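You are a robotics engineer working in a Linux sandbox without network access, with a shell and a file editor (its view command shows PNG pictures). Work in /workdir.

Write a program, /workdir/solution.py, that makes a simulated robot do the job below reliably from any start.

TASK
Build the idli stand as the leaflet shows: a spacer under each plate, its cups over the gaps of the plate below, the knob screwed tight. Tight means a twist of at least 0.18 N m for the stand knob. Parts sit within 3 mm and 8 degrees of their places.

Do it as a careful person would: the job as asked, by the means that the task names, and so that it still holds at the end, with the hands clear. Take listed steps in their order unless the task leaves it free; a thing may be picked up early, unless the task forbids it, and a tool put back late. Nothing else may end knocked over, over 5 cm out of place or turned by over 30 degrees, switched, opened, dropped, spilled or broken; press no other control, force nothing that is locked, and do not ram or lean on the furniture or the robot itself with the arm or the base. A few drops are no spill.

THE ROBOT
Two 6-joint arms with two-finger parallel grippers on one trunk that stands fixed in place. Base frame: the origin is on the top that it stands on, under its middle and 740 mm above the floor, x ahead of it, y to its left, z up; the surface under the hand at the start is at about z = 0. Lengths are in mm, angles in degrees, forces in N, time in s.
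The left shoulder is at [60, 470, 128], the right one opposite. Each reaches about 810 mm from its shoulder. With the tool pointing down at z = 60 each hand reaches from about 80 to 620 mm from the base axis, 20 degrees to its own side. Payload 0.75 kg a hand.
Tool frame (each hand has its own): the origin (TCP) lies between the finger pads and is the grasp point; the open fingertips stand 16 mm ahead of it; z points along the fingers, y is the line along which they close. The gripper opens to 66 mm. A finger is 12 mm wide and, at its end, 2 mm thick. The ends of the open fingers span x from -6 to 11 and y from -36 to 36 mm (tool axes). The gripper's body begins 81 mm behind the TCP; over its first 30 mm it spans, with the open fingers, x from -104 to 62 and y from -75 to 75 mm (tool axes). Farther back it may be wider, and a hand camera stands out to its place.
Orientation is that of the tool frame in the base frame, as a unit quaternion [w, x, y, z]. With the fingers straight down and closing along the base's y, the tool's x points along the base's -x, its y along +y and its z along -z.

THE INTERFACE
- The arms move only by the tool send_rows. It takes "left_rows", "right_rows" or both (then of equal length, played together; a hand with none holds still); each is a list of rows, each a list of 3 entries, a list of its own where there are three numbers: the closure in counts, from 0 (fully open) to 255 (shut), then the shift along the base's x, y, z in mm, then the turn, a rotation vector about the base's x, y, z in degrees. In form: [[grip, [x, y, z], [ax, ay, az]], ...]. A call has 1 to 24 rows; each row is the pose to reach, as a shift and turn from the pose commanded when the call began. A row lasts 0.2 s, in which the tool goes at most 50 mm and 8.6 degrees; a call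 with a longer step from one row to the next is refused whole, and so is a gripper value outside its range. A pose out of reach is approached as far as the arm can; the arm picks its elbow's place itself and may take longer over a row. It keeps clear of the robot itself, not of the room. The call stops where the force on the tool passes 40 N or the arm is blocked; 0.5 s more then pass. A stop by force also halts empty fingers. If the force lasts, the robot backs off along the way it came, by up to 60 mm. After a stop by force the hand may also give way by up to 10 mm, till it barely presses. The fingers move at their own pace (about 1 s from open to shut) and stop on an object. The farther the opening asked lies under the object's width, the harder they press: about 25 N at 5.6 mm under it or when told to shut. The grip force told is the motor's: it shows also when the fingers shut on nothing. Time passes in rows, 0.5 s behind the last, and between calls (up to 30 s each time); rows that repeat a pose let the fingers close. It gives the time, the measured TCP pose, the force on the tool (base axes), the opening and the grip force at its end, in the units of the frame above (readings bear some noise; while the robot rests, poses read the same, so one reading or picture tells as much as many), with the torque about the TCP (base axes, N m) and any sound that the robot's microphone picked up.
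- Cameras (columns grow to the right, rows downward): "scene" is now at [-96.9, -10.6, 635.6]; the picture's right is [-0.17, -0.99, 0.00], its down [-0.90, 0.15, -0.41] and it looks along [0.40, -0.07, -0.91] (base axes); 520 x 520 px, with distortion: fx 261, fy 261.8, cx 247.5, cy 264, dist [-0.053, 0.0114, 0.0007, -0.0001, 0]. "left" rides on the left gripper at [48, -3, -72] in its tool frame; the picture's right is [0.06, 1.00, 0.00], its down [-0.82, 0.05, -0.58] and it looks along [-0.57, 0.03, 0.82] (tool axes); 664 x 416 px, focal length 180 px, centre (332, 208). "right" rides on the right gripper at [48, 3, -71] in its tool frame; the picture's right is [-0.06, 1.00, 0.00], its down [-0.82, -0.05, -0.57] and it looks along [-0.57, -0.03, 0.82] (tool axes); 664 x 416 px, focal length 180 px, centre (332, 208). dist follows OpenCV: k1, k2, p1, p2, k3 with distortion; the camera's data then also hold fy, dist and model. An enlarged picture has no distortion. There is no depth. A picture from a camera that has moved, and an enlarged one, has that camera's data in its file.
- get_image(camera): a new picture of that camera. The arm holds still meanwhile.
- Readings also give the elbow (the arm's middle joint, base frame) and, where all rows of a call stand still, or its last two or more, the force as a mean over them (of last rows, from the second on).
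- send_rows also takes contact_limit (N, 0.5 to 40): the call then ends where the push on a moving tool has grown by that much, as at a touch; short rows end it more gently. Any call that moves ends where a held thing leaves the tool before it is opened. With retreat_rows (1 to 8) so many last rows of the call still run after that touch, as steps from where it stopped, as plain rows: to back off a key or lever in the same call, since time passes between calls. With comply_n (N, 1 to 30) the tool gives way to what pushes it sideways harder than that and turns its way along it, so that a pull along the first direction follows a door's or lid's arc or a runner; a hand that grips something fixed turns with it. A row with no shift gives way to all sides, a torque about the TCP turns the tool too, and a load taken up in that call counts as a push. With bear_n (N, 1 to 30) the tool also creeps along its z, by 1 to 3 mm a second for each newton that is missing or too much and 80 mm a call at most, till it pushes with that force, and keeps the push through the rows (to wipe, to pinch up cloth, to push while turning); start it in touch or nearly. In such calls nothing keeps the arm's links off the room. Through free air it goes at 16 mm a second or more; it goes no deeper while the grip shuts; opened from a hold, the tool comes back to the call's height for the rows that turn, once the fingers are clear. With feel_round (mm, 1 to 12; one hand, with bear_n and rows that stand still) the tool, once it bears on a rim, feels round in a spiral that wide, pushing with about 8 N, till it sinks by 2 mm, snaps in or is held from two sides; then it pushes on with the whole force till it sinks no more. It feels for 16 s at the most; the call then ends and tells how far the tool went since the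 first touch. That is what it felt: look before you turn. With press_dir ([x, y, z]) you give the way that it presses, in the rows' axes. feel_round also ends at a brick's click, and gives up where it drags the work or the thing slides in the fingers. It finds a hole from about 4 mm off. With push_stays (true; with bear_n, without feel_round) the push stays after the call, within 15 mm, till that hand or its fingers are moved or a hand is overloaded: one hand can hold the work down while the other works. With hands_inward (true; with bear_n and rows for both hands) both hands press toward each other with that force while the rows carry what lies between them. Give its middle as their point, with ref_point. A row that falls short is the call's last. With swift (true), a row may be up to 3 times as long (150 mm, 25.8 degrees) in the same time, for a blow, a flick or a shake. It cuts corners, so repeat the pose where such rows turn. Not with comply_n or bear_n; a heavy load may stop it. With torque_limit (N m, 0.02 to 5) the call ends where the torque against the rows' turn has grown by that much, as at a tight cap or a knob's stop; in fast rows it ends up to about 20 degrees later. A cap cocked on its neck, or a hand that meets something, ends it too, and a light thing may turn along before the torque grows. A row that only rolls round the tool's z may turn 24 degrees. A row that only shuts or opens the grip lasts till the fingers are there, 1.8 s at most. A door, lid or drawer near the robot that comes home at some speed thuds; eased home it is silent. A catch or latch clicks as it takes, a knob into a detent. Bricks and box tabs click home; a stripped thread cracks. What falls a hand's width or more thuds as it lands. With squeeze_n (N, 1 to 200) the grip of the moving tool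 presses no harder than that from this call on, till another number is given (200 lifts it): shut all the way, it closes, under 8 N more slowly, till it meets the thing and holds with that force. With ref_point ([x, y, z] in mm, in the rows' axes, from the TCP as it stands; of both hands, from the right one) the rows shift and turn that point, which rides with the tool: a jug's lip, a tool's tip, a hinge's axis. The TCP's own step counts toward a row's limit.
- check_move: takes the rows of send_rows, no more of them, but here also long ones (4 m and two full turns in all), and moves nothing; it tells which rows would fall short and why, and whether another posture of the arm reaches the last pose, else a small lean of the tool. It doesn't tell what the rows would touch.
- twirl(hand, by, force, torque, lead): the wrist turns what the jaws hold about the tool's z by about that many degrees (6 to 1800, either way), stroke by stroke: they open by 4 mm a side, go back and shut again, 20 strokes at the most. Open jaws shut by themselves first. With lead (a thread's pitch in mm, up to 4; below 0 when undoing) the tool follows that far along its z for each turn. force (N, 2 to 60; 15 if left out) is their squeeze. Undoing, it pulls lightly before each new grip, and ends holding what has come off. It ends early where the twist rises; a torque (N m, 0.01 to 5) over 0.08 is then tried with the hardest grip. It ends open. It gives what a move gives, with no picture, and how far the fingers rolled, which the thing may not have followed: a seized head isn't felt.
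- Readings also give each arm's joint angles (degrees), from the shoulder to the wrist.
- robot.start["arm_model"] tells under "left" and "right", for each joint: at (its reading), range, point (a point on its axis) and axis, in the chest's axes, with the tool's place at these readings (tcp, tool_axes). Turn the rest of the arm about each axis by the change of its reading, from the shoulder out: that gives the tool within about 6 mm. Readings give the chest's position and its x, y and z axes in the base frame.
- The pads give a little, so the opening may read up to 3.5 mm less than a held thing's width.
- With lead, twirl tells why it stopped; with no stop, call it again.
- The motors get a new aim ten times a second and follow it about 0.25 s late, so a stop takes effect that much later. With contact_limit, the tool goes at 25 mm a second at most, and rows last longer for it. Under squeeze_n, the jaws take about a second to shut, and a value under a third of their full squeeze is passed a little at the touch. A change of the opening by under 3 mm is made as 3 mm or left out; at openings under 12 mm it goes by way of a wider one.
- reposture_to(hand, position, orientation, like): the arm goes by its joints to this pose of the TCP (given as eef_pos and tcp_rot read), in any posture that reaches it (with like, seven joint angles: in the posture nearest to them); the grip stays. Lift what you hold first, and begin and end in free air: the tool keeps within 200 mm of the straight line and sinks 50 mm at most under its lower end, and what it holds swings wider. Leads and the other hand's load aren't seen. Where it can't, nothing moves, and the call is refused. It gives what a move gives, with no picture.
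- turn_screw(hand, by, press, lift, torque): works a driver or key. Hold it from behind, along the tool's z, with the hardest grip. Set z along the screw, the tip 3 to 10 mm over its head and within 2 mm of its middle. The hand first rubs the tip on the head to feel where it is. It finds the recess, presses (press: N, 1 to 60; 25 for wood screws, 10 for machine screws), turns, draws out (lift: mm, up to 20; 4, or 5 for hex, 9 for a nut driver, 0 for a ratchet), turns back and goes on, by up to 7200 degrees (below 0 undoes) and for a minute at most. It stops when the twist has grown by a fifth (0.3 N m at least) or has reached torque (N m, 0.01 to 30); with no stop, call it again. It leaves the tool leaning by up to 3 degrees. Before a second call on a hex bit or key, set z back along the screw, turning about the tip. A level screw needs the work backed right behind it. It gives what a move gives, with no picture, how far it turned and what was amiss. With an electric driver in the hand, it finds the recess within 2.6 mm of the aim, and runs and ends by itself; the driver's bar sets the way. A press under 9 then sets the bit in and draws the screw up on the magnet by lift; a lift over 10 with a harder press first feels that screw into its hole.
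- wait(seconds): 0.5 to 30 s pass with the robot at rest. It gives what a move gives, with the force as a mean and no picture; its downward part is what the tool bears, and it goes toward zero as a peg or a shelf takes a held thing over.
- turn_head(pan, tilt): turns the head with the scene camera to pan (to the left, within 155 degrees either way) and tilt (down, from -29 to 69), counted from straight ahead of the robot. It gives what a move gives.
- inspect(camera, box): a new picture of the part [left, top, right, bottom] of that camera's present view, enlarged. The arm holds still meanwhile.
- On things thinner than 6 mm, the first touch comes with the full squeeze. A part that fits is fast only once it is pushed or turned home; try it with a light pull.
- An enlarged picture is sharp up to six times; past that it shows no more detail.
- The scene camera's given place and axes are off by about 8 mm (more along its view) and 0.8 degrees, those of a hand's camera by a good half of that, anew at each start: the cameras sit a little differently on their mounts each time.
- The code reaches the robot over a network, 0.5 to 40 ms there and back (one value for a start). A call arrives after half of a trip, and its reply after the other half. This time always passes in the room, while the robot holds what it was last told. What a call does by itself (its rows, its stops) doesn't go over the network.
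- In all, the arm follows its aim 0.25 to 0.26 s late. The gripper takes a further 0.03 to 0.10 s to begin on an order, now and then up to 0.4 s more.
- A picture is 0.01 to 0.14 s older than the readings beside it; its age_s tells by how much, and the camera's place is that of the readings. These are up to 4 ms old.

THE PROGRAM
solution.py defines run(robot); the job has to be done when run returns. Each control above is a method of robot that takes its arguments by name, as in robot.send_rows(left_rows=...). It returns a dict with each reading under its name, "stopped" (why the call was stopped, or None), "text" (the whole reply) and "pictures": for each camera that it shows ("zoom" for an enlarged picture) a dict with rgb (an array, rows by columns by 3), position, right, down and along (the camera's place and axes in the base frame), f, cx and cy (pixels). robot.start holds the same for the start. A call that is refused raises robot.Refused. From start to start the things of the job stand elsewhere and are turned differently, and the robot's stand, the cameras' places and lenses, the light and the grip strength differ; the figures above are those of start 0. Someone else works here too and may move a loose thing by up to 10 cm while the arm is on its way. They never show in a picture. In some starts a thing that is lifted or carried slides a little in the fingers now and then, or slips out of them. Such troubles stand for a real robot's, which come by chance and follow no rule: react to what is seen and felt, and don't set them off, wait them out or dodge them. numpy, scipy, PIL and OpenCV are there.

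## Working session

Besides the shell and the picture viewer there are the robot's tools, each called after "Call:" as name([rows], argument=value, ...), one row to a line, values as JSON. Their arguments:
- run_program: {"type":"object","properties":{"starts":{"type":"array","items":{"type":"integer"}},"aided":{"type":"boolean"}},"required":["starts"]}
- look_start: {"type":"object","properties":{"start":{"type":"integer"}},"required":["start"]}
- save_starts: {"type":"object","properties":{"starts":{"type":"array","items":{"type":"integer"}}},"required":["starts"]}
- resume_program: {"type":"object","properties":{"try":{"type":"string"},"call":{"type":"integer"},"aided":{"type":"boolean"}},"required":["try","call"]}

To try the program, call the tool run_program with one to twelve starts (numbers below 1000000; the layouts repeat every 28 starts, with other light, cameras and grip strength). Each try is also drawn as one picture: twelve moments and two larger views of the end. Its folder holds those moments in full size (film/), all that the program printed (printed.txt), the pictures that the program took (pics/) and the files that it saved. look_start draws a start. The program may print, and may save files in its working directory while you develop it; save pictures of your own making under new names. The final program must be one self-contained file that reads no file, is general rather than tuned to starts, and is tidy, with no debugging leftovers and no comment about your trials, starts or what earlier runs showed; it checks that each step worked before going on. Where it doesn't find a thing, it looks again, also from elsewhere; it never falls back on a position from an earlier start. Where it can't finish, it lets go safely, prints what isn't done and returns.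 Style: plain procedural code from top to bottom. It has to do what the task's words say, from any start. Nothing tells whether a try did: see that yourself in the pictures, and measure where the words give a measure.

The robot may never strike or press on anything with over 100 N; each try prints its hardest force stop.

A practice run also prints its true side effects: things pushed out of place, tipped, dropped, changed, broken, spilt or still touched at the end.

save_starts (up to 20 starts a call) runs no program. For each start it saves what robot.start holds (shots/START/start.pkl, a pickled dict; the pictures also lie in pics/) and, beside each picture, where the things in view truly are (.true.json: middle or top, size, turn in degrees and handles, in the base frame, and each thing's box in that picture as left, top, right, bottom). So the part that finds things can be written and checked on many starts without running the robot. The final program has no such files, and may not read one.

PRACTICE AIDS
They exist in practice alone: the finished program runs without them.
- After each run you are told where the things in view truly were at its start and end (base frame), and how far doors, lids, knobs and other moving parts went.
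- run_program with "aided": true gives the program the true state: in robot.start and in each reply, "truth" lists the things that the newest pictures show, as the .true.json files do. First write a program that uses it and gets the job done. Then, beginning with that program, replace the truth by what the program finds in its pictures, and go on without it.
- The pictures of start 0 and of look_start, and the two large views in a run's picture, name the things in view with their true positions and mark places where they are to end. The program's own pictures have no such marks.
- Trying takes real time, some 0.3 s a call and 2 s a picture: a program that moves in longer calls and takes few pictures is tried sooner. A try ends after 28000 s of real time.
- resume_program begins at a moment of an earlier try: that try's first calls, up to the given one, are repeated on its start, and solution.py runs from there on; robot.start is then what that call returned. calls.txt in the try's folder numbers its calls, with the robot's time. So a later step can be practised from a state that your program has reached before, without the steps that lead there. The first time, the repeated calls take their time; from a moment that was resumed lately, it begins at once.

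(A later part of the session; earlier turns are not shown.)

Call:
run_program(starts=[256,257,254,261,280,281,283,286,287,289])

```text
start 256: the program ran to its end; ended at 633 s after 471 calls; force stops 0; side effects: none; picture: runs/038_start256/film.png
truly, at the start (base frame, mm): idli stand base middle [166.0, -59.0, 79.0], turned -90.0 degrees; spacer middle [252.0, 312.0, 8.0], turned -165.0 degrees; idli plate middle [88.0, 263.0, 13.0], turned -30.0 degrees; spacer middle [330.0, 113.0, 8.0], turned -6.0 degrees; idli plate middle [54.0, -272.0, 13.0], turned -176.0 degrees; spacer middle [360.0, -40.0, 8.0], turned -121.0 degrees; idli plate middle [442.0, -317.0, 13.0], turned 170.0 degrees; stand knob middle [288.0, 53.0, 17.0], turned -167.0 degrees; leaflet middle [514.0, 159.0, 133.0], turned -90.0 degrees
truly, at the end (base frame, mm): idli stand base middle [196.0, -75.0, 79.0], turned -92.0 degrees; idli plate middle [197.0, -74.0, 65.0], turned 43.0 degrees; spacer middle [196.0, -75.0, 86.0], turned -30.0 degrees; idli plate middle [197.0, -74.0, 133.0], turned 42.0 degrees; spacer middle [196.0, -75.0, 52.0], turned -82.0 degrees; idli plate middle [197.0, -75.0, 99.0], turned 178.0 degrees; stand knob middle [196.0, -75.0, 162.0], turned 147.0 degrees; leaflet middle [514.0, 159.0, 133.0], turned -90.0 degrees
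relay plate right -37 24 9 [  20.         -223.79429871   12.        ] 6.5
shift drag right -30 5 [  87. -241.   21.] [  43. -241.   21.] 4.1
shift set [('p', [11.0, -230.0])]
shift right -15 36 [ 28. -10.   0.] 1.3
straighten -8.6 right -8 42 0.4
relay plate right 37 152 71 [280. 180.  12.] 9.2
The stand is built and its knob is tight.

start 257: the program ran to its end; ended at 697 s after 522 calls; force stops 0; side effects: none; picture: runs/038_start257/film.png
truly, at the start (base frame, mm): idli stand base middle [264.0, 9.0, 79.0], turned -89.0 degrees; spacer middle [429.0, 193.0, 8.0], turned -126.0 degrees; idli plate middle [152.0, 252.0, 13.0], turned 132.0 degrees; spacer middle [467.0, 129.0, 8.0], turned 162.0 degrees; idli plate middle [179.0, -295.0, 13.0], turned 100.0 degrees; spacer middle [409.0, -6.0, 8.0], turned -125.0 degrees; idli plate middle [437.0, -294.0, 13.0], turned 108.0 degrees; stand knob middle [469.0, 5.0, 17.0], turned 141.0 degrees; leaflet middle [615.0, 205.0, 133.0], turned -89.0 degrees
truly, at the end (base frame, mm): idli stand base middle [263.0, 15.0, 79.0], turned -90.0 degrees; idli plate middle [263.0, 16.0, 133.0], turned 135.0 degrees; spacer middle [263.0, 15.0, 86.0], turned 143.0 degrees; idli plate middle [263.0, 15.0, 65.0], turned 135.0 degrees; spacer middle [263.0, 15.0, 52.0], turned 52.0 degrees; idli plate middle [263.0, 16.0, 99.0], turned -180.0 degrees; stand knob middle [263.0, 15.0, 162.0], turned 149.0 degrees; leaflet middle [615.0, 205.0, 133.0], turned -89.0 degrees
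relay plate left 37 -116 -152 [  8.         232.94322008  12.        ] 15.4
shift drag left -37 -9 [ 73. 234.  20.] [ 29. 234.  20.] 6.8
relay knob right 22 49 33 [ 604.65206801 -118.86816305    0.        ] 2.2
shift set [('p', [-7.0, 231.0]), ('k', [602.0, -118.0])]
Trouble: the spacer isn't where it was seen
shift drag left -30 -4 [ 52. 234.  21.] [115. 165.  21.] 5.1
relay knob right 22 33 109 [430. -40.   0.] 2.9
The stand is built and its knob is tight.

start 254: the program ran to its end; ended at 592 s after 469 calls; force stops 0; side effects: none; picture: runs/038_start254/film.png
truly, at the start (base frame, mm): idli stand base middle [311.0, -41.0, 79.0], turned -94.0 degrees; spacer middle [337.0, 91.0, 8.0], turned 118.0 degrees; idli plate middle [289.0, 244.0, 13.0], turned 22.0 degrees; spacer middle [451.0, 44.0, 8.0], turned -27.0 degrees; idli plate middle [168.0, -260.0, 13.0], turned -103.0 degrees; spacer middle [463.0, -130.0, 8.0], turned -44.0 degrees; idli plate middle [443.0, -359.0, 13.0], turned 119.0 degrees; stand knob middle [435.0, 90.0, 17.0], turned 90.0 degrees; leaflet middle [648.0, 114.0, 133.0], turned -93.0 degrees
truly, at the end (base frame, mm): idli stand base middle [310.0, -44.0, 79.0], turned -95.0 degrees; spacer middle [310.0, -44.0, 52.0], turned 138.0 degrees; idli plate middle [310.0, -44.0, 65.0], turned 40.0 degrees; spacer middle [310.0, -44.0, 86.0], turned -25.0 degrees; idli plate middle [309.0, -44.0, 133.0], turned 128.0 degrees; idli plate middle [309.0, -44.0, 99.0], turned 174.0 degrees; stand knob middle [310.0, -44.0, 162.0], turned 76.0 degrees
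relay plate right -37 63 12 [   8.         -219.83873656   12.        ] 5.5
shift drag right -37 0 [  68. -188.   19.] [  22. -188.   19.] 7.4
shift set [('p', [-6.0, -212.0])]
shift drag right 30 145 [  38. -186.   24.] [ 109. -148.   24.] 5.2
The stand is built and its knob is tight.

start 261: the program ran to its end; ended at 728 s after 599 calls; force stops 4, the hardest at 57 N; side effects: none; picture: runs/038_start261/film.png
truly, at the start (base frame, mm): idli stand base middle [191.0, 16.0, 79.0], turned -88.0 degrees; spacer middle [297.0, 284.0, 8.0], turned -133.0 degrees; idli plate middle [137.0, 271.0, 13.0], turned 32.0 degrees; spacer middle [314.0, 218.0, 8.0], turned 175.0 degrees; idli plate middle [110.0, -182.0, 13.0], turned -94.0 degrees; spacer middle [283.0, -165.0, 8.0], turned -41.0 degrees; idli plate middle [459.0, -228.0, 13.0], turned 78.0 degrees; stand knob middle [387.0, 243.0, 17.0], turned -22.0 degrees; leaflet middle [559.0, 200.0, 133.0], turned -90.0 degrees
truly, at the end (base frame, mm): idli stand base middle [374.0, -210.0, 79.0], turned -126.0 degrees; spacer middle [375.0, -211.0, 120.0], turned -169.0 degrees; idli plate middle [375.0, -211.0, 65.0], turned 7.0 degrees; spacer middle [374.0, -210.0, 86.0], turned 48.0 degrees; idli plate middle [374.0, -210.0, 133.0], turned -173.0 degrees; spacer middle [375.0, -210.0, 52.0], turned -31.0 degrees; idli plate middle [375.0, -211.0, 99.0], turned 53.0 degrees; stand knob middle [374.0, -210.0, 162.0], turned -146.0 degrees; leaflet middle [559.0, 200.0, 133.0], turned -90.0 degrees
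relay plate right -30 21 13 [   8.         -243.05363636   12.        ] 4.7
shift drag right -30 18 [  73. -250.   20.] [  28. -250.   20.] 3.9
shift set [('p', [-5.0, -243.0])]
STOPPED stopped in row 5 (left hand): the held thing left the tool;  [134. 267.  55.] plate
Trouble: the left arm was stopped: stopped in row 5 (left ha
relay plate right -37 16 -6 [340. -90.  12.] 5.9
STOPPED stopped in row 6 (right hand): the held thing left the tool; [   5. -238.  195.] plate
Trouble: the right arm was stopped: stopped in row 6 (right 
relay plate right -37 15 -6 [340. -90.  12.] 5.4
STOPPED stopped in row 6 (left hand): the held thing left the tool;  [379. 246. 204.] knob
Trouble: the left arm was stopped: stopped in row 6 (left ha
STOPPED stopped in row 3 (right hand): the force on the tool passed  [184. -23. 151.] None
STOPPED stopped in row 3 (right hand): the force on the tool passed  [187. -17. 151.] None
STOPPED stopped in row 3 (right hand): the force on the tool passed  [190. -10. 153.] None
Trouble: the right arm was stopped: stopped in row 3 (right 
STOPPED stopped in row 4 (right hand): the force on the tool passed  [197.   5. 155.] None
Trouble: the right arm was stopped: stopped in row 4 (right 
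Trouble: the stand wasn't found upright
Trouble: the stand wasn't found upright
Trouble: the stand wasn't found upright
Trouble: the stand wasn't found upright
Trouble: the stand wasn't found upright
Trouble: the stand wasn't found upright
Trouble: the stand wasn't found upright
Not done: 3 of 3 spacers and 3 of 3 plates are on, and the knob is not tight.

start 280: the program ran to its end; ended at 581 s after 436 calls; force stops 0; side effects: none; picture: runs/038_start280/film.png
truly, at the start (base frame, mm): idli stand base middle [202.0, -70.0, 79.0], turned -103.0 degrees; spacer middle [364.0, 172.0, 8.0], turned -82.0 degrees; idli plate middle [115.0, 168.0, 13.0], turned 97.0 degrees; spacer middle [300.0, 254.0, 8.0], turned 66.0 degrees; idli plate middle [232.0, -314.0, 13.0], turned -140.0 degrees; spacer middle [254.0, 93.0, 8.0], turned -25.0 degrees; idli plate middle [511.0, -255.0, 13.0], turned -75.0 degrees; stand knob middle [356.0, 13.0, 17.0], turned -24.0 degrees; leaflet middle [564.0, 126.0, 133.0], turned -90.0 degrees
truly, at the end (base frame, mm): idli stand base middle [202.0, -76.0, 79.0], turned -103.0 degrees; spacer middle [202.0, -76.0, 86.0], turned -122.0 degrees; idli plate middle [202.0, -76.0, 133.0], turned 122.0 degrees; spacer middle [201.0, -76.0, 120.0], turned 34.0 degrees; idli plate middle [201.0, -76.0, 65.0], turned -148.0 degrees; spacer middle [202.0, -76.0, 52.0], turned -52.0 degrees; idli plate middle [201.0, -76.0, 99.0], turned -13.0 degrees; stand knob middle [202.0, -76.0, 162.0], turned -34.0 degrees
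relay plate left -37 -60 -12 [  8.         220.96653896  12.        ] 5.2
shift drag left -30 0 [ 66. 199.  21.] [ 21. 199.  21.] 4.8
shift set [('p', [-2.0, 229.0])]
relay plate left -37 -15 -11 [250. 120.  12.] 5.4
The stand is built and its knob is tight.

start 281: the program ran to its end; ended at 479 s after 411 calls; force stops 0; side effects: none; picture: runs/038_start281/film.png
truly, at the start (base frame, mm): idli stand base middle [221.0, 47.0, 79.0], turned -79.0 degrees; spacer middle [286.0, 324.0, 8.0], turned 26.0 degrees; idli plate middle [125.0, 282.0, 13.0], turned -87.0 degrees; spacer middle [297.0, 264.0, 8.0], turned -17.0 degrees; idli plate middle [142.0, -241.0, 13.0], turned 121.0 degrees; spacer middle [248.0, -93.0, 8.0], turned 36.0 degrees; idli plate middle [422.0, -300.0, 13.0], turned 27.0 degrees; stand knob middle [392.0, 104.0, 17.0], turned 46.0 degrees; leaflet middle [569.0, 287.0, 133.0], turned -89.0 degrees
truly, at the end (base frame, mm): idli stand base middle [222.0, 51.0, 79.0], turned -79.0 degrees; spacer middle [222.0, 51.0, 120.0], turned -11.0 degrees; idli plate middle [222.0, 51.0, 133.0], turned 56.0 degrees; spacer middle [222.0, 51.0, 86.0], turned -45.0 degrees; idli plate middle [223.0, 51.0, 65.0], turned 146.0 degrees; spacer middle [222.0, 51.0, 52.0], turned 75.0 degrees; idli plate middle [223.0, 51.0, 99.0], turned 101.0 degrees; stand knob middle [474.0, -55.0, 14.0], turned 75.0 degrees; leaflet middle [569.0, 287.0, 133.0], turned -89.0 degrees
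relay plate left -37 -42 -12 [  8.         216.88389953  12.        ] 5.6
shift drag left -30 -1 [ 66. 245.  20.] [ 21. 245.  20.] 5.3
relay knob right 30 70 42 [558.2816631  -27.77832172   0.        ] 3.2
shift set [('p', [-4.0, 217.0]), ('k', [555.0, -25.0])]
STOPPED stopped in row 7 (left hand): the held thing left the tool;  [284. 176. 203.] spacer
Trouble: the left arm was stopped: stopped in row 7 (left ha
shift drag left 37 -136 [ 29. 179.  23.] [125. 186.  23.] 9.0
relay knob right 30 42 95 [390.   0.   0.] 3.4
Trouble: row 1 steps farther than a row can; nothing moved
Trouble: row 1 steps farther than a row can; nothing moved
Trouble: row 1 steps farther than a row can; nothing moved
Trouble: row 1 steps farther than a row can; nothing moved
Trouble: row 1 steps farther than a row can; nothing moved
Trouble: row 1 steps farther than a row can; nothing moved
Trouble: row 1 steps farther than a row can; nothing moved
Trouble: row 1 steps farther than a row can; nothing moved
Trouble: row 1 steps farther than a row can; nothing moved
Trouble: row 1 steps farther than a row can; nothing moved
Trouble: row 1 steps farther than a row can; nothing moved
Not done: 3 of 3 spacers and 3 of 3 plates are on, and the knob is not on.

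start 283: the program ran to its end; ended at 654 s after 486 calls; force stops 0; side effects: none; picture: runs/038_start283/film.png
truly, at the start (base frame, mm): idli stand base middle [179.0, -11.0, 79.0], turned -92.0 degrees; spacer middle [342.0, 232.0, 8.0], turned -155.0 degrees; idli plate middle [114.0, 234.0, 13.0], turned 65.0 degrees; spacer middle [369.0, 109.0, 8.0], turned 134.0 degrees; idli plate middle [142.0, -232.0, 13.0], turned 119.0 degrees; spacer middle [210.0, 376.0, 8.0], turned -102.0 degrees; idli plate middle [401.0, -218.0, 13.0], turned -164.0 degrees; stand knob middle [310.0, 27.0, 17.0], turned 164.0 degrees; leaflet middle [506.0, 237.0, 133.0], turned -90.0 degrees
truly, at the end (base frame, mm): idli stand base middle [200.0, -20.0, 79.0], turned -91.0 degrees; spacer middle [200.0, -20.0, 86.0], turned 152.0 degrees; idli plate middle [200.0, -19.0, 133.0], turned -137.0 degrees; spacer middle [200.0, -20.0, 52.0], turned 65.0 degrees; idli plate middle [200.0, -20.0, 65.0], turned 134.0 degrees; spacer middle [200.0, -19.0, 120.0], turned -54.0 degrees; idli plate middle [200.0, -19.0, 99.0], turned -92.0 degrees; stand knob middle [200.0, -20.0, 162.0], turned -147.0 degrees; leaflet middle [506.0, 237.0, 133.0], turned -90.0 degrees
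relay plate left -37 -49 -13 [  8.         238.28540312  12.        ] 4.9
shift drag left -30 -19 [ 73. 245.  21.] [ 38. 245.  21.] 3.7
relay knob right 30 14 40 [566.61178825 -42.37918594   0.        ] 5.1
shift set [('p', [7.0, 238.0]), ('k', [565.0, -38.0])]
shift right -8 36 [19. -7.  0.] 1.0
relay plate left 37 -153 -89 [400. -90.  12.] 13.2
relay knob right 30 41 72 [390. -40.   0.] 3.7
The stand is built and its knob is tight.

start 286: the program ran to its end; ended at 521 s after 396 calls; force stops 0; side effects: none; picture: runs/038_start286/film.png
truly, at the start (base frame, mm): idli stand base middle [220.0, -33.0, 79.0], turned -89.0 degrees; spacer middle [296.0, 155.0, 8.0], turned 173.0 degrees; idli plate middle [138.0, 263.0, 13.0], turned 110.0 degrees; spacer middle [339.0, 233.0, 8.0], turned -142.0 degrees; idli plate middle [137.0, -256.0, 13.0], turned -125.0 degrees; spacer middle [448.0, -98.0, 8.0], turned -142.0 degrees; idli plate middle [395.0, -272.0, 13.0], turned 96.0 degrees; stand knob middle [362.0, 128.0, 17.0], turned -12.0 degrees; leaflet middle [564.0, 208.0, 133.0], turned -90.0 degrees
truly, at the end (base frame, mm): idli stand base middle [218.0, -32.0, 79.0], turned -89.0 degrees; spacer middle [218.0, -32.0, 52.0], turned 123.0 degrees; idli plate middle [218.0, -31.0, 133.0], turned 134.0 degrees; spacer middle [219.0, -31.0, 120.0], turned 166.0 degrees; idli plate middle [219.0, -31.0, 65.0], turned -135.0 degrees; spacer middle [219.0, -31.0, 86.0], turned -135.0 degrees; idli plate middle [219.0, -31.0, 99.0], turned 90.0 degrees; stand knob middle [218.0, -32.0, 162.0], turned -77.0 degrees; leaflet middle [564.0, 208.0, 133.0], turned -90.0 degrees
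relay plate left -37 -69 -9 [ 20.         221.71680938  12.        ] 5.3
Trouble the plate isn't where it was seen
The stand is built and its knob is tight.

start 287: the program ran to its end; ended at 629 s after 473 calls; force stops 0; side effects: none; picture: runs/038_start287/film.png
truly, at the start (base frame, mm): idli stand base middle [369.0, 60.0, 79.0], turned -78.0 degrees; spacer middle [351.0, 284.0, 8.0], turned 156.0 degrees; idli plate middle [120.0, 189.0, 13.0], turned -133.0 degrees; spacer middle [354.0, 417.0, 8.0], turned 108.0 degrees; idli plate middle [226.0, -192.0, 13.0], turned -93.0 degrees; spacer middle [529.0, 50.0, 8.0], turned -2.0 degrees; idli plate middle [488.0, -164.0, 13.0], turned -15.0 degrees; stand knob middle [451.0, 259.0, 17.0], turned -171.0 degrees; leaflet middle [665.0, 265.0, 133.0], turned -89.0 degrees
truly, at the end (base frame, mm): idli stand base middle [365.0, 66.0, 79.0], turned -79.0 degrees; spacer middle [366.0, 66.0, 86.0], turned 137.0 degrees; idli plate middle [365.0, 66.0, 133.0], turned -35.0 degrees; spacer middle [366.0, 66.0, 120.0], turned 46.0 degrees; idli plate middle [365.0, 67.0, 99.0], turned -80.0 degrees; spacer middle [365.0, 66.0, 52.0], turned -2.0 degrees; idli plate middle [365.0, 66.0, 65.0], turned -34.0 degrees; stand knob middle [365.0, 66.0, 162.0], turned 140.0 degrees; leaflet middle [665.0, 265.0, 133.0], turned -89.0 degrees
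relay plate left -37 -49 -12 [  8.        232.2316676  12.       ] 5.2
shift drag left -30 -8 [ 78. 234.  21.] [ 34. 234.  21.] 4.1
relay spacer left 37 30 -24 [560.98857384  -9.30300117   0.        ] 6.7
STOPPED stopped in row 10 (left hand): the arm was blocked; the comm [543.   9. 188.] None
Trouble the left arm was stopped: stopped in row 10 (left hand): the
relay spacer right 30 53 68 [230. -40.   0.] 3.8
shift drag left 30 -132 [ 51. 182.  24.] [132. 125.  24.] 4.5
The stand is built and its knob is tight.

start 289: the program ran to its end; ended at 716 s after 559 calls; force stops 0; side effects: none; picture: runs/038_start289/film.png
truly, at the start (base frame, mm): idli stand base middle [191.0, 16.0, 79.0], turned -88.0 degrees; spacer middle [297.0, 284.0, 8.0], turned -133.0 degrees; idli plate middle [137.0, 271.0, 13.0], turned 32.0 degrees; spacer middle [314.0, 218.0, 8.0], turned 175.0 degrees; idli plate middle [110.0, -182.0, 13.0], turned -94.0 degrees; spacer middle [283.0, -165.0, 8.0], turned -41.0 degrees; idli plate middle [459.0, -228.0, 13.0], turned 78.0 degrees; stand knob middle [387.0, 243.0, 17.0], turned -22.0 degrees; leaflet middle [559.0, 200.0, 133.0], turned -90.0 degrees
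truly, at the end (base frame, mm): idli stand base middle [188.0, 18.0, 79.0], turned -88.0 degrees; spacer middle [188.0, 19.0, 120.0], turned -129.0 degrees; idli plate middle [188.0, 19.0, 65.0], turned 47.0 degrees; spacer middle [188.0, 19.0, 86.0], turned 100.0 degrees; idli plate middle [188.0, 19.0, 133.0], turned -43.0 degrees; spacer middle [188.0, 18.0, 52.0], turned 0.0 degrees; idli plate middle [188.0, 19.0, 99.0], turned -178.0 degrees; stand knob middle [188.0, 18.0, 162.0], turned -126.0 degrees; leaflet middle [559.0, 200.0, 133.0], turned -90.0 degrees
relay plate right -37 10 13 [   8.         -242.60915839   12.        ] 5.4
shift drag right -30 8 [  74. -244.   21.] [  32. -244.   21.] 3.9
shift set [('p', [-0.0, -243.0])]
straighten -4.5 right -8 34 0.7
STOPPED stopped in row 5 (right hand): the held thing left the tool; [ 460. -234.  165.] plate
Trouble: the right arm was stopped: stopped in row 5 (right 
relay plate right -37 15 -12 [ 370. -120.   12.] 5.8
STOPPED stopped in row 4 (right hand): the held thing left the tool; [ 367. -122.  109.] plate
Trouble: the right arm was stopped: stopped in row 4 (right 
The stand is built and its knob is tight.
```

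```bash
cd /workdir; grep -n "^knob" runs/038_start261/log.txt; awk '/^knob/{n++} n>=2' runs/038_start261/log.txt | grep -v "  k[0-9]\|slanted\|caught" | cut -c1-150 | head -90
```

```text
424:knob left 8 -35 -115 0.8 t 492.0 call 430
445:knob left 8 -35 -115 0.8 t 512.2 call 454
knob left 8 -35 -115 0.8 t 512.2 call 454
  saw knob [ 0.24 -0.04  0.45] 0.06
  saw knob [0.53 0.29 0.08] 0.34
  above [ 1.1 -0.5 -6.  -0.1  0.1 -0. ]
  hover [ 0.  -0.9  1.5 -0.4  0.  -0.5]
  held knob 29.9 [ 0.38  0.33 -0.66 -0.42  0.13  0.  ]
  rod [ 0.72  0.04 -0.48] 0.1 8 0.56
  fed 9 [-0.63 -0.49  5.24  0.4  -0.16 -0.35]
  fed 15 [-0.65 -0.59  5.36  1.02  0.12 -0.51]
  down [-0.65 -0.5  -6.13  0.88  0.19  0.  ]
  stand [182.1   4.3 132.3] 47.7 0.08 12 0.7
  knob gap 8.0 0.51
CHECKPOINT c480 call 480
  knob gap 8.0 0.51
  rod [-2.12  2.82 -0.45] 0.1 9 0.56
  axis [-2.1  2.8 -0.5] 0.7 tcp [-19.3   3.4 167.7]
  press 15.2 30.2 558.0
  roll 13.0 0.03 14.1 None
  roll 156.0 0.01 14.0 None
  rod [-0.67 -7.21  0.16] 0.15 7 0.52
  axis [-0.7 -7.2  0.2] -1.1 tcp [ -0.7  -6.5 156.4]
  press 16.7 30.2 581.3
  roll 14.0 0.05 14.9 None
  roll 155.0 0.06 12.8 None
  rod [-0.11 -5.11 -0.15] 0.12 7 0.49
  axis [-0.1 -5.1 -0.2] -1.5 tcp [ -2.2  -5.2 149.9]
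  press 16.0 30.2 602.1
  roll 14.0 0.1 15.0 None
  roll 155.0 0.05 12.4 None
  rod [ 1.02 -7.01 -0.08] 0.19 7 0.52
  axis [ 1.  -7.  -0.1] -2.4 tcp [ -1.8  -3.4 152.5]
  press 17.1 30.2 624.9
  roll 13.0 0.09 14.5 None
  roll 155.0 0.07 13.9 None
  rod [-0.56 -4.41  0.12] 0.1 8 0.53
  axis [-0.6 -4.4  0.1] -1.4 tcp [ -1.4  -4.2 147.4]
  press 16.0 30.2 644.6
  roll 14.0 0.07 15.6 None
  roll 155.0 0.07 12.5 None
  rod [-0.6  -3.65 -0.08] 0.22 8 0.54
  axis [-0.6 -3.7 -0.1] -0.9 tcp [ -1.5  -4.8 148.2]
  press 14.0 30.2 667.4
  roll 13.0 0.03 11.9 None
  roll 155.0 0.05 8.2 None
  rod [-0.67 -3.64 -0.15] 0.21 8 0.54
  axis [-0.7 -3.6 -0.2] 0.3 tcp [ -1.1  -3.3 152.5]
  press 15.4 30.2 688.0
  roll 14.0 0.03 11.9 None
  roll 155.0 0.07 11.4 None
  rod [ 0.   -5.77 -0.05] 0.12 8 0.55
  axis [ 0.  -5.8 -0.1] -2.2 tcp [ -0.5  -2.7 148.9]
  press 16.9 29.9 708.8
  roll -140.0 -0.16 3.5 stopped in row 3 (right hand): the torque grew by the amount asked; th
STOPPED stopped in row 3 (right hand): the force on the tool passed its limit  [184. -23. 151.] None
STOPPED stopped in row 3 (right hand): the force on the tool passed its limit  [187. -17. 151.] None
  rod [-3.3 14.5  0.3] 0.29 4 0.3
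  axis [-3.3 14.5  0.3] -3.4 tcp [ 12.7  -3.3 122.6]
STOPPED stopped in row 3 (right hand): the force on the tool passed its limit  [190. -10. 153.] None
Trouble: the right arm was stopped: stopped in row 3 (right hand): the force on the tool passed its limit at 45 N (the readings are from after the sto
CHECKPOINT t581 call 581
STOPPED stopped in row 4 (right hand): the force on the tool passed its limit  [197.   5. 155.] None
Trouble: the right arm was stopped: stopped in row 4 (right hand): the force on the tool passed its limit at 42 N (the readings are from after the sto
CHECKPOINT t582 call 582
Trouble: the stand wasn't found upright
CHECKPOINT t586 call 586
Trouble: the stand wasn't found upright
CHECKPOINT t589 call 589
Trouble: the stand wasn't found upright
CHECKPOINT t591 call 591
Trouble: the stand wasn't found upright
CHECKPOINT t593 call 593
Trouble: the stand wasn't found upright
CHECKPOINT t595 call 595
Trouble: the stand wasn't found upright
CHECKPOINT t597 call 597
Trouble: the stand wasn't found upright
CHECKPOINT t599 call 599
Not done: 3 of 3 spacers and 3 of 3 plates are on, and the knob is not tight.
```

View /workdir/runs/038_start261/film.png

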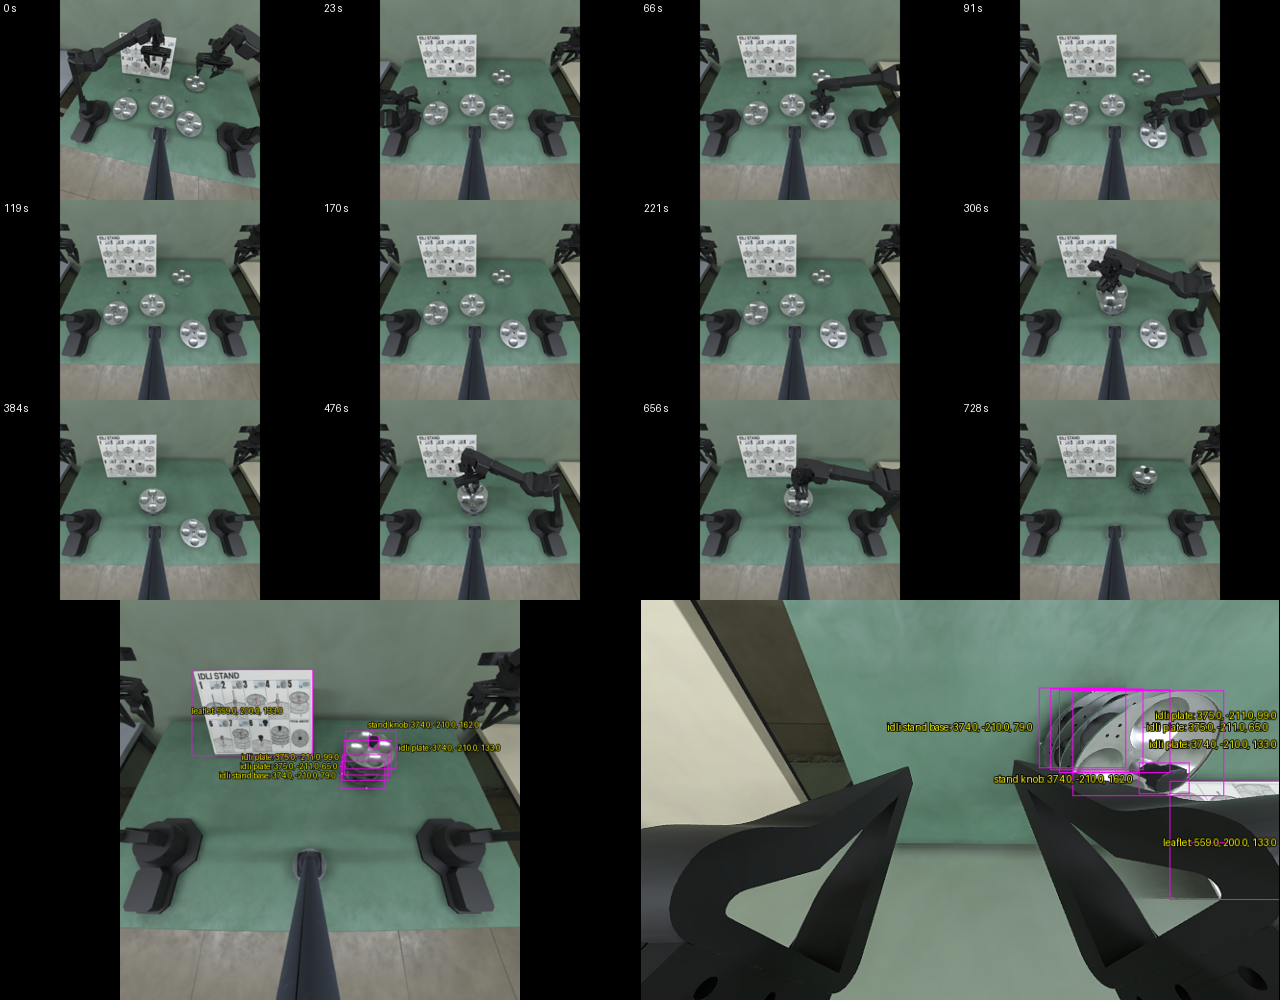

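```bash
cd /workdir && ls dev && wc -l dev/p*.py && cat build.py
```

```text
base.py
cal.pkl
cal.py
cal2.py
debug.py
drop.py
geom.pkl
geom.py
lib.py
p0_head.py
p1_geometry.py
p2_edges.py
p3_things.py
p4_map.py
p5_arm.py
p6_look.py
p7_plan.py
p8_handle.py
p8b_fallen.py
p9_job.py
rect.py
x1.py
x10.py
x11.py
x12.py
x13.py
x14.py
x15.py
x16.py
x2.py
x3.py
x4.py
x5.py
x6.py
x7.py
x8.py
x9.py
    44 dev/p0_head.py
    98 dev/p1_geometry.py
   202 dev/p2_edges.py
   196 dev/p3_things.py
   101 dev/p4_map.py
   236 dev/p5_arm.py
   260 dev/p6_look.py
   248 dev/p7_plan.py
   270 dev/p8_handle.py
   196 dev/p8b_fallen.py
   325 dev/p9_job.py
  2176 total
import sys,glob,re
# usage: build.py final | build.py [-v] main.py
args=sys.argv[1:]; final='final' in args; verbose='-v' in args
files=sorted(glob.glob('/workdir/dev/p[0-9]*_*.py'))
extra=[a for a in args if a.endswith('.py')]
out=[]
for f in files+([] if final else ['/workdir/dev/debug.py'])+extra:
    for l in open(f).read().strip('\n').split('\n'):
        if l.endswith('#dbg2') and not verbose: continue
        if final and re.search(r'#dbg2?$',l): continue
        out.append(l)
    out+=['','']
open('/workdir/solution.py','w').write('\n'.join(out).rstrip('\n')+'\n')
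compile(open('/workdir/solution.py').read(),'solution.py','exec')
print(len(out),'lines')
```

```bash
cd /workdir && cat dev/p0.py dev/p1.py dev/p2.py
```

```text
cat: dev/p0.py: No such file or directory
cat: dev/p1.py: No such file or directory
cat: dev/p2.py: No such file or directory
```

```bash
cd /workdir && cat dev/p0_head.py dev/p1_geometry.py dev/p5_arm.py
```

```text
"""Build the idli stand: spacer and plate three times over, then the knob, screwed tight.

The parts are found by fitting their edges in the pictures. The plates, seen both by the scene
camera and by a hand's camera, tell that arm's errors. Each part is measured again before it is
gripped and while it is held, is fed onto the rod, and is then checked on the stand. After any
trouble the hands are freed and the table is surveyed anew.

Lengths are in mm, angles in degrees, poses are 4 x 4 matrices.
"""

from functools import partial

import cv2
import numpy as np
from scipy.optimize import least_squares
from scipy.spatial import ConvexHull
from scipy.spatial.transform import Rotation


# The parts. A plate's origin is the middle of its flat upper face.
PLATE_RADIUS = 86.0
PLATE_REST = 12.0           # upper face of a plate that lies on the table
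BASE_REST = 30.0            # upper face of the base's own plate
HUB_RADIUS, HUB_TOP, HUB_BOTTOM = 11.0, 14.0, -4.0
CUP_CIRCLE, CUP_RADIUS = 51.03, 29.3    # from the hub to a cup's middle, and from there to its edge
CUP_DEPTH, CUP_CURVE = 11.0, 44.5
ROD_RADIUS = 4.0
ROD_TOP = 129.0             # over the base's plate
STOREY = 34.0               # from one plate of the stand to the next
SPACER_RADIUS, SPACER_HEIGHT = 9.0, 16.0
KNOB_RADIUS, KNOB_NECK_RADIUS = 15.9, 9.9
KNOB_NECK, KNOB_RIM, KNOB_HEIGHT = 19.0, 30.2, 33.0     # where its neck, its fluted rim and its dome end
KNOB_SEAT = 3 * STOREY + HUB_TOP    # over the base's plate

LEAFLET_HEIGHT, LEAFLET_LEAN = 265.0, 24.0
CARRY_HEIGHT = 185.0        # of a carried part's origin, clear of the rod
FIRST_LOOK = 75.0           # how high over a grasp the hand first looks at the part

# The corners of a fingertip in the tool frame.
TIP_NEAR, TIP_FAR, TIP_AHEAD = 8.6, -1.7, 16.0


class Trouble(Exception):
    """A step that didn't work."""
# ---------------------------------------------------------------- geometry

UP = np.array([0.0, 0.0, 1.0])


def turn(vector):
    """Rotation matrix of a rotation vector in degrees."""
    return cv2.Rodrigues(np.radians(np.asarray(vector, float)))[0]


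def about_z(angle):
    return turn([0, 0, angle])


def about_y(angle):
    return turn([0, angle, 0])


def turn_vector(matrix):
    return Rotation.from_matrix(matrix).as_rotvec(degrees=True)


def frame(rotation=None, position=(0, 0, 0)):
    pose = np.eye(4)
    if rotation is not None:
        pose[:3, :3] = rotation
    pose[:3, 3] = position
    return pose


def inverse(pose):
    return frame(pose[:3, :3].T, -pose[:3, :3].T @ pose[:3, 3])


def apply(pose, points):
    return np.asarray(points, float) @ pose[:3, :3].T + pose[:3, 3]


def shifted(pose, shift):
    return frame(pose[:3, :3], pose[:3, 3] + shift)


def nudged(pose, step):
    """The pose shifted by step[:3] and turned about its own origin by step[3:]."""
    return frame(turn(step[3:]) @ pose[:3, :3], pose[:3, 3] + step[:3])


def difference(pose, start):
    """The step that nudges start into pose."""
    return np.r_[pose[:3, 3] - start[:3, 3], turn_vector(pose[:3, :3] @ start[:3, :3].T)]


def upright(position, yaw=0.0):
    return frame(about_z(yaw), position)


def yaw_of(pose):
    return np.degrees(np.arctan2(pose[1, 0] - pose[0, 1], pose[0, 0] + pose[1, 1]))


def wrap(angle, period=360.0):
    return (angle + period / 2) % period - period / 2


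def unit(vector):
    return vector / np.linalg.norm(vector, axis=-1, keepdims=True)


def heading(angle):
    return np.array([np.cos(np.radians(angle)), np.sin(np.radians(angle)), 0.0])


def align(a, b):
    """The smallest rotation that takes direction a to direction b."""
    axis = np.cross(a, b)
    size = np.linalg.norm(axis)
    return turn(axis / max(size, 1e-12) * np.degrees(np.arctan2(size, np.dot(a, b))))


def angle_between(a, b):
    return np.degrees(np.arctan2(np.linalg.norm(np.cross(a, b)), np.dot(a, b)))


def distance(a, b):
    """Distance of two points as seen from above."""
    return float(np.hypot(a[0] - b[0], a[1] - b[1]))


def apart(points, centres):
    """Distance of each of the points to the nearest of the centres, as seen from above."""
    return np.min([np.hypot(points[..., 0] - x, points[..., 1] - y) for x, y, _ in centres], 0)


def on_level(eye, points, height):
    """Where the sights from eye through the points meet the level plane at this height."""
    return eye + (points - eye) * (eye[2] - height) / (eye[2] - points[..., 2:])



# ---------------------------------------------------------------- the arms

UPPER_ARM, FOREARM, HAND = 305.9, 300.0, 200.0
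WAIST_LIMIT = 75.0          # toward the robot's middle
FRICTION = np.array([0.28, 0.62, 0.48, 0.13, 0.12, 0.3])    # how far each joint trails its command
SLACK = np.array([0.09, 0.12, 0.1, 0.1, 0.05, 0.3])        # errors not worth setting a joint going for
STIFFNESS = 3500.0          # of shoulder and elbow, N mm for each degree
OPEN, SHUT = 0, 255


def forward(arm, joints):
    """The tool's pose at these angles of waist, shoulder, elbow, forearm, wrist and hand."""
    upper = about_z(joints[0]) @ about_y(joints[1])
    lower = upper @ about_y(joints[2])
    tool = lower @ about_z(joints[3]) @ about_y(joints[4]) @ about_z(joints[5])
    return frame(tool, arm["shoulder"] + UPPER_ARM * upper[:, 2] + FOREARM * lower[:, 2] + HAND * tool[:, 2])


def backward(arm, pose):
    """The joint angles that give a pose; out of reach, the arm is stretched toward it."""
    wrist = pose[:3, 3] - HAND * pose[:3, 2] - arm["shoulder"]
    bend = np.arccos(np.clip((wrist @ wrist - UPPER_ARM ** 2 - FOREARM ** 2) / (2 * UPPER_ARM * FOREARM), -1, 1))
    waist, shoulder, elbow = np.degrees([
        np.arctan2(wrist[1], wrist[0]),
        np.arctan2(np.hypot(*wrist[:2]), wrist[2])
        - np.arctan2(FOREARM * np.sin(bend), UPPER_ARM + FOREARM * np.cos(bend)), bend])
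    rest = (about_z(waist) @ about_y(shoulder + elbow)).T @ pose[:3, :3]
    return np.r_[waist, shoulder, elbow, np.degrees([
        np.arctan2(rest[1, 2], rest[0, 2]), np.arccos(np.clip(rest[2, 2], -1, 1)),
        np.arctan2(rest[2, 1], -rest[2, 0])])]


def pose_at(arm, joints):
    """Where the tool truly is when the joints read so."""
    return shifted(forward(arm, joints + arm["offsets"]), arm["shift"])


def joints_for(arm, pose):
    return backward(arm, shifted(pose, -arm["shift"])) - arm["offsets"]


def tool_pose(arm):
    return pose_at(arm, arm["joints"])


def read_pose(reply, hand):
    w, x, y, z = reply[hand + "_tcp_rot"]
    return frame(Rotation.from_quat([x, y, z, w]).as_matrix(), reply[hand + "_eef_pos"])


def take_readings(arm, reply):
    hand = arm["hand"]
    arm.update(reply=reply, joints=backward(arm, read_pose(reply, hand)), width=reply[hand + "_gripper_width"],
               push=reply[hand + "_force"][2], twist=reply[hand + "_moment"][2])
    arm["time"] = reply["time"]  #dbg
    if reply["stopped"]:
        arm.update(command=read_pose(reply, hand), anchored=False)


def anchor(arm):
    """Send the arm to the pose that it reads: at the start and after a stop, its command isn't known exactly."""
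    robot, hand, now = arm["robot"], arm["hand"], arm["reply"]
    try:
        reply = robot.reposture_to(hand=hand, position=now[hand + "_eef_pos"], orientation=now[hand + "_tcp_rot"],
                                   like=now[hand + "_joint angles"])
    except robot.Refused:
        print("Trouble: anchor refused")  #dbg
        return
    arm.update(command=read_pose(now, hand), sag=np.zeros(6), anchored=True)
    take_readings(arm, reply)


def make_arm(robot, hand):
    """All that is known of an arm."""
    start = robot.start
    shoulder = np.add(start["arm_model"][hand]["point"][1], start["chest position"])
    pose = read_pose(start, hand)
    arm = {"robot": robot, "hand": hand, "side": np.sign(shoulder[1]), "shoulder": shoulder, "command": pose,
           "anchored": False, "grip": OPEN, "load": None, "sag": np.zeros(6), "offsets": np.zeros(6),
           "shift": np.zeros(3), "sightings": [], "lens": start["pictures"][hand],
           "mount": inverse(pose) @ make_view(start["pictures"][hand])["told"]}
    take_readings(arm, start)
    anchor(arm)
    return arm


def send(arm, commands, **options):
    """Play a list of commanded poses; gives why the robot stopped, or None."""
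    for first in range(0, len(commands), 24):
        steps = [difference(pose, arm["command"]) for pose in commands[first:first + 24]]
        rows = [[arm["grip"], step[:3].tolist(), step[3:].tolist()] for step in steps]
        reply = arm["robot"].send_rows(**{arm["hand"] + "_rows": rows}, **options)
        arm["command"] = nudged(arm["command"], steps[-1])
        take_readings(arm, reply)
        if "ound" in reply["text"]: print("SOUND", [l for l in reply["text"].split("\n") if "ound" in l])  #dbg
        if "out of reach" in reply["text"]: print("OUT OF REACH", reply["text"][:300])  #dbg
        if reply["stopped"]:
            print("STOPPED", reply["stopped"][:70], tool_pose(arm)[:3, 3].round(), arm["load"] and arm["load"]["kind"])  #dbg
            return reply["stopped"]
    return None


def way(arm, start, end, shares):
    """Poses between two, with the wrist swinging round the shoulder."""
    places, rotations = [], []
    for pose in (start, end):
        x, y, z = pose[:3, 3] - HAND * pose[:3, 2] - arm["shoulder"]
        places.append(np.array([np.degrees(np.arctan2(y, x)), np.hypot(x, y), z]))
        rotations.append(about_z(-places[-1][0]) @ pose[:3, :3])
    swing = turn_vector(rotations[1] @ rotations[0].T)
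    poses = []
    for share in shares:
        angle, radius, height = places[0] + share * (places[1] - places[0])
        rotation = about_z(angle) @ turn(share * swing) @ rotations[0]
        wrist = arm["shoulder"] + radius * heading(angle) + height * UP
        poses.append(frame(rotation, wrist + HAND * rotation[:, 2]))
    return poses


def move(arm, *targets, speed=170.0, touching=False):
    """Take the tool through the targets, each joint commanded ahead by what its friction takes.

    A move through free air also learns how far the joints sag; one that is touching doesn't.
    """
    path = []
    start = tool_pose(arm)
    for target in targets:
        marks = way(arm, start, target, np.linspace(0, 1, 5))
        steps = np.array([difference(b, a) for a, b in zip(marks, marks[1:])])
        seconds = 4 * max(np.linalg.norm(steps[:, :3], axis=1).max() / speed,
                          np.linalg.norm(steps[:, 3:], axis=1).max() / 32)
        count = int(np.ceil(seconds / 0.2))
        paces = np.r_[0.5, np.ones(count - 1), 0.5] if count > 2 else np.ones(max(count, 1))
        path += way(arm, start, target, np.cumsum(paces) / paces.sum())
        start = target
    before = arm["joints"]
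    aim, sense, commands = before.copy(), np.zeros(6), [arm["command"]]
    for pose in path:
        joints = joints_for(arm, pose)
        moves = abs(joints - aim) > SLACK
        sense[moves] = np.sign(joints - aim)[moves]
        aim = np.where(moves | (sense * (joints - aim) > 0), joints, aim)
        command = forward(arm, aim + arm["sag"] + sense * FRICTION)
        step = difference(command, commands[-1])
        if np.linalg.norm(step[:3]) > 49 or np.linalg.norm(step[3:]) > 8.4:
            commands.append(nudged(commands[-1], step / 2))
        commands.append(command)
    stopped = send(arm, commands[1:] + commands[-1:])
    LOG.append(dict(hand=arm["hand"], before=before, after=arm["joints"], aim=aim, sense=sense, sag=arm["sag"], cmd=[backward(arm, c) for c in commands], touching=touching))  #dbg
    if touching:
        return
    if stopped:
        raise Trouble(f"the {arm['hand']} arm was stopped: {stopped}")
    trust = 0.8 if abs(aim - before).max() > 15 else 0.4
    arm["sag"] = arm["sag"] + trust * (aim - arm["joints"])


def miss(arm, target):
    return difference(target, tool_pose(arm))


def settle(arm, target, across, upward):
    """Move to the target, and again while the readings show the tool beside it."""
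    for _ in range(4):
        move(arm, target, speed=50)
        off = miss(arm, target)
        print("   settle", off.round(2), arm["sag"].round(2))  #dbg2
        if np.hypot(*off[:2]) < across and abs(off[2]) < upward and np.linalg.norm(off[3:]) < 0.8:
            break


def set_grip(arm, grip):
    arm["grip"] = int(grip)
    send(arm, [arm["command"]] * 2)


def press(arm, newtons):
    """Bear straight down with about this force."""
    reach = distance(tool_pose(arm)[:3, 3], arm["shoulder"])
    levers = np.array([0, reach, reach - UPPER_ARM * np.sin(np.radians(arm["joints"][1])), 0, 0, 0])
    for _ in range(2):
        command = forward(arm, arm["joints"] + arm["sag"] + newtons * levers / STIFFNESS)
        send(arm, [nudged(arm["command"], share * difference(command, arm["command"])) for share in (0.5, 1, 1)])
        if abs(newtons - arm["push"]) < 2.5:
            break
        arm["sag"] = arm["sag"] + np.clip(newtons - arm["push"], -5, 5) * levers / STIFFNESS


def roll(arm, angle, pace, **options):
    """Turn the hand's last joint alone, by pace degrees a row; gives why the robot stopped, or None."""
    count = max(int(np.ceil(abs(angle) / pace)), 1)
    rows = [[arm["grip"], [0, 0, 0], (arm["command"][:3, 2] * angle * min(row / count, 1)).tolist()]
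            for row in range(1, count + 2)]
    reply = arm["robot"].send_rows(**{arm["hand"] + "_rows": rows}, **options)
    if "ound" in reply["text"]: print("SOUND", [l for l in reply["text"].split("\n") if "ound" in l])  #dbg
    arm["command"] = arm["command"] @ frame(about_z(angle))
    take_readings(arm, reply)
    return reply["stopped"]


def grip_for(width):
    return np.clip(SHUT * (1 - width / 66), OPEN, SHUT)


def tool_at(position, course, lean=0.0):
    """The tool pointing down and leaning along its course, with its camera behind."""
    return frame(about_z(course) @ about_y(180 - lean), position)


def bearing(arm, place):
    return np.degrees(np.arctan2(place[1] - arm["shoulder"][1], place[0] - arm["shoulder"][0]))


def at_height(pose, height):
    return shifted(pose, (height - pose[2, 3]) * UP)


def travel(arm, target, height=205.0):
    """Up to where nothing stands in the way, across, and down to the target."""
    start = tool_pose(arm)
    if distance(start[:3, 3], target[:3, 3]) < 12 and np.linalg.norm(miss(arm, target)[3:]) < 8:
        return move(arm, target)
    stops = [at_height(pose, height) for pose in (start, target) if pose[2, 3] < height - 8]
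    move(arm, *stops, target)


def park(arm):
    """Take the hand to the side, out of the scene camera's sight of the table."""
    place = arm["shoulder"] + [260, -20 * arm["side"], 160]
    target = tool_at(place, bearing(arm, place))
    if np.linalg.norm(miss(arm, target)[:3]) > 50:
        travel(arm, target)
    if not arm["anchored"]:
        anchor(arm)
```

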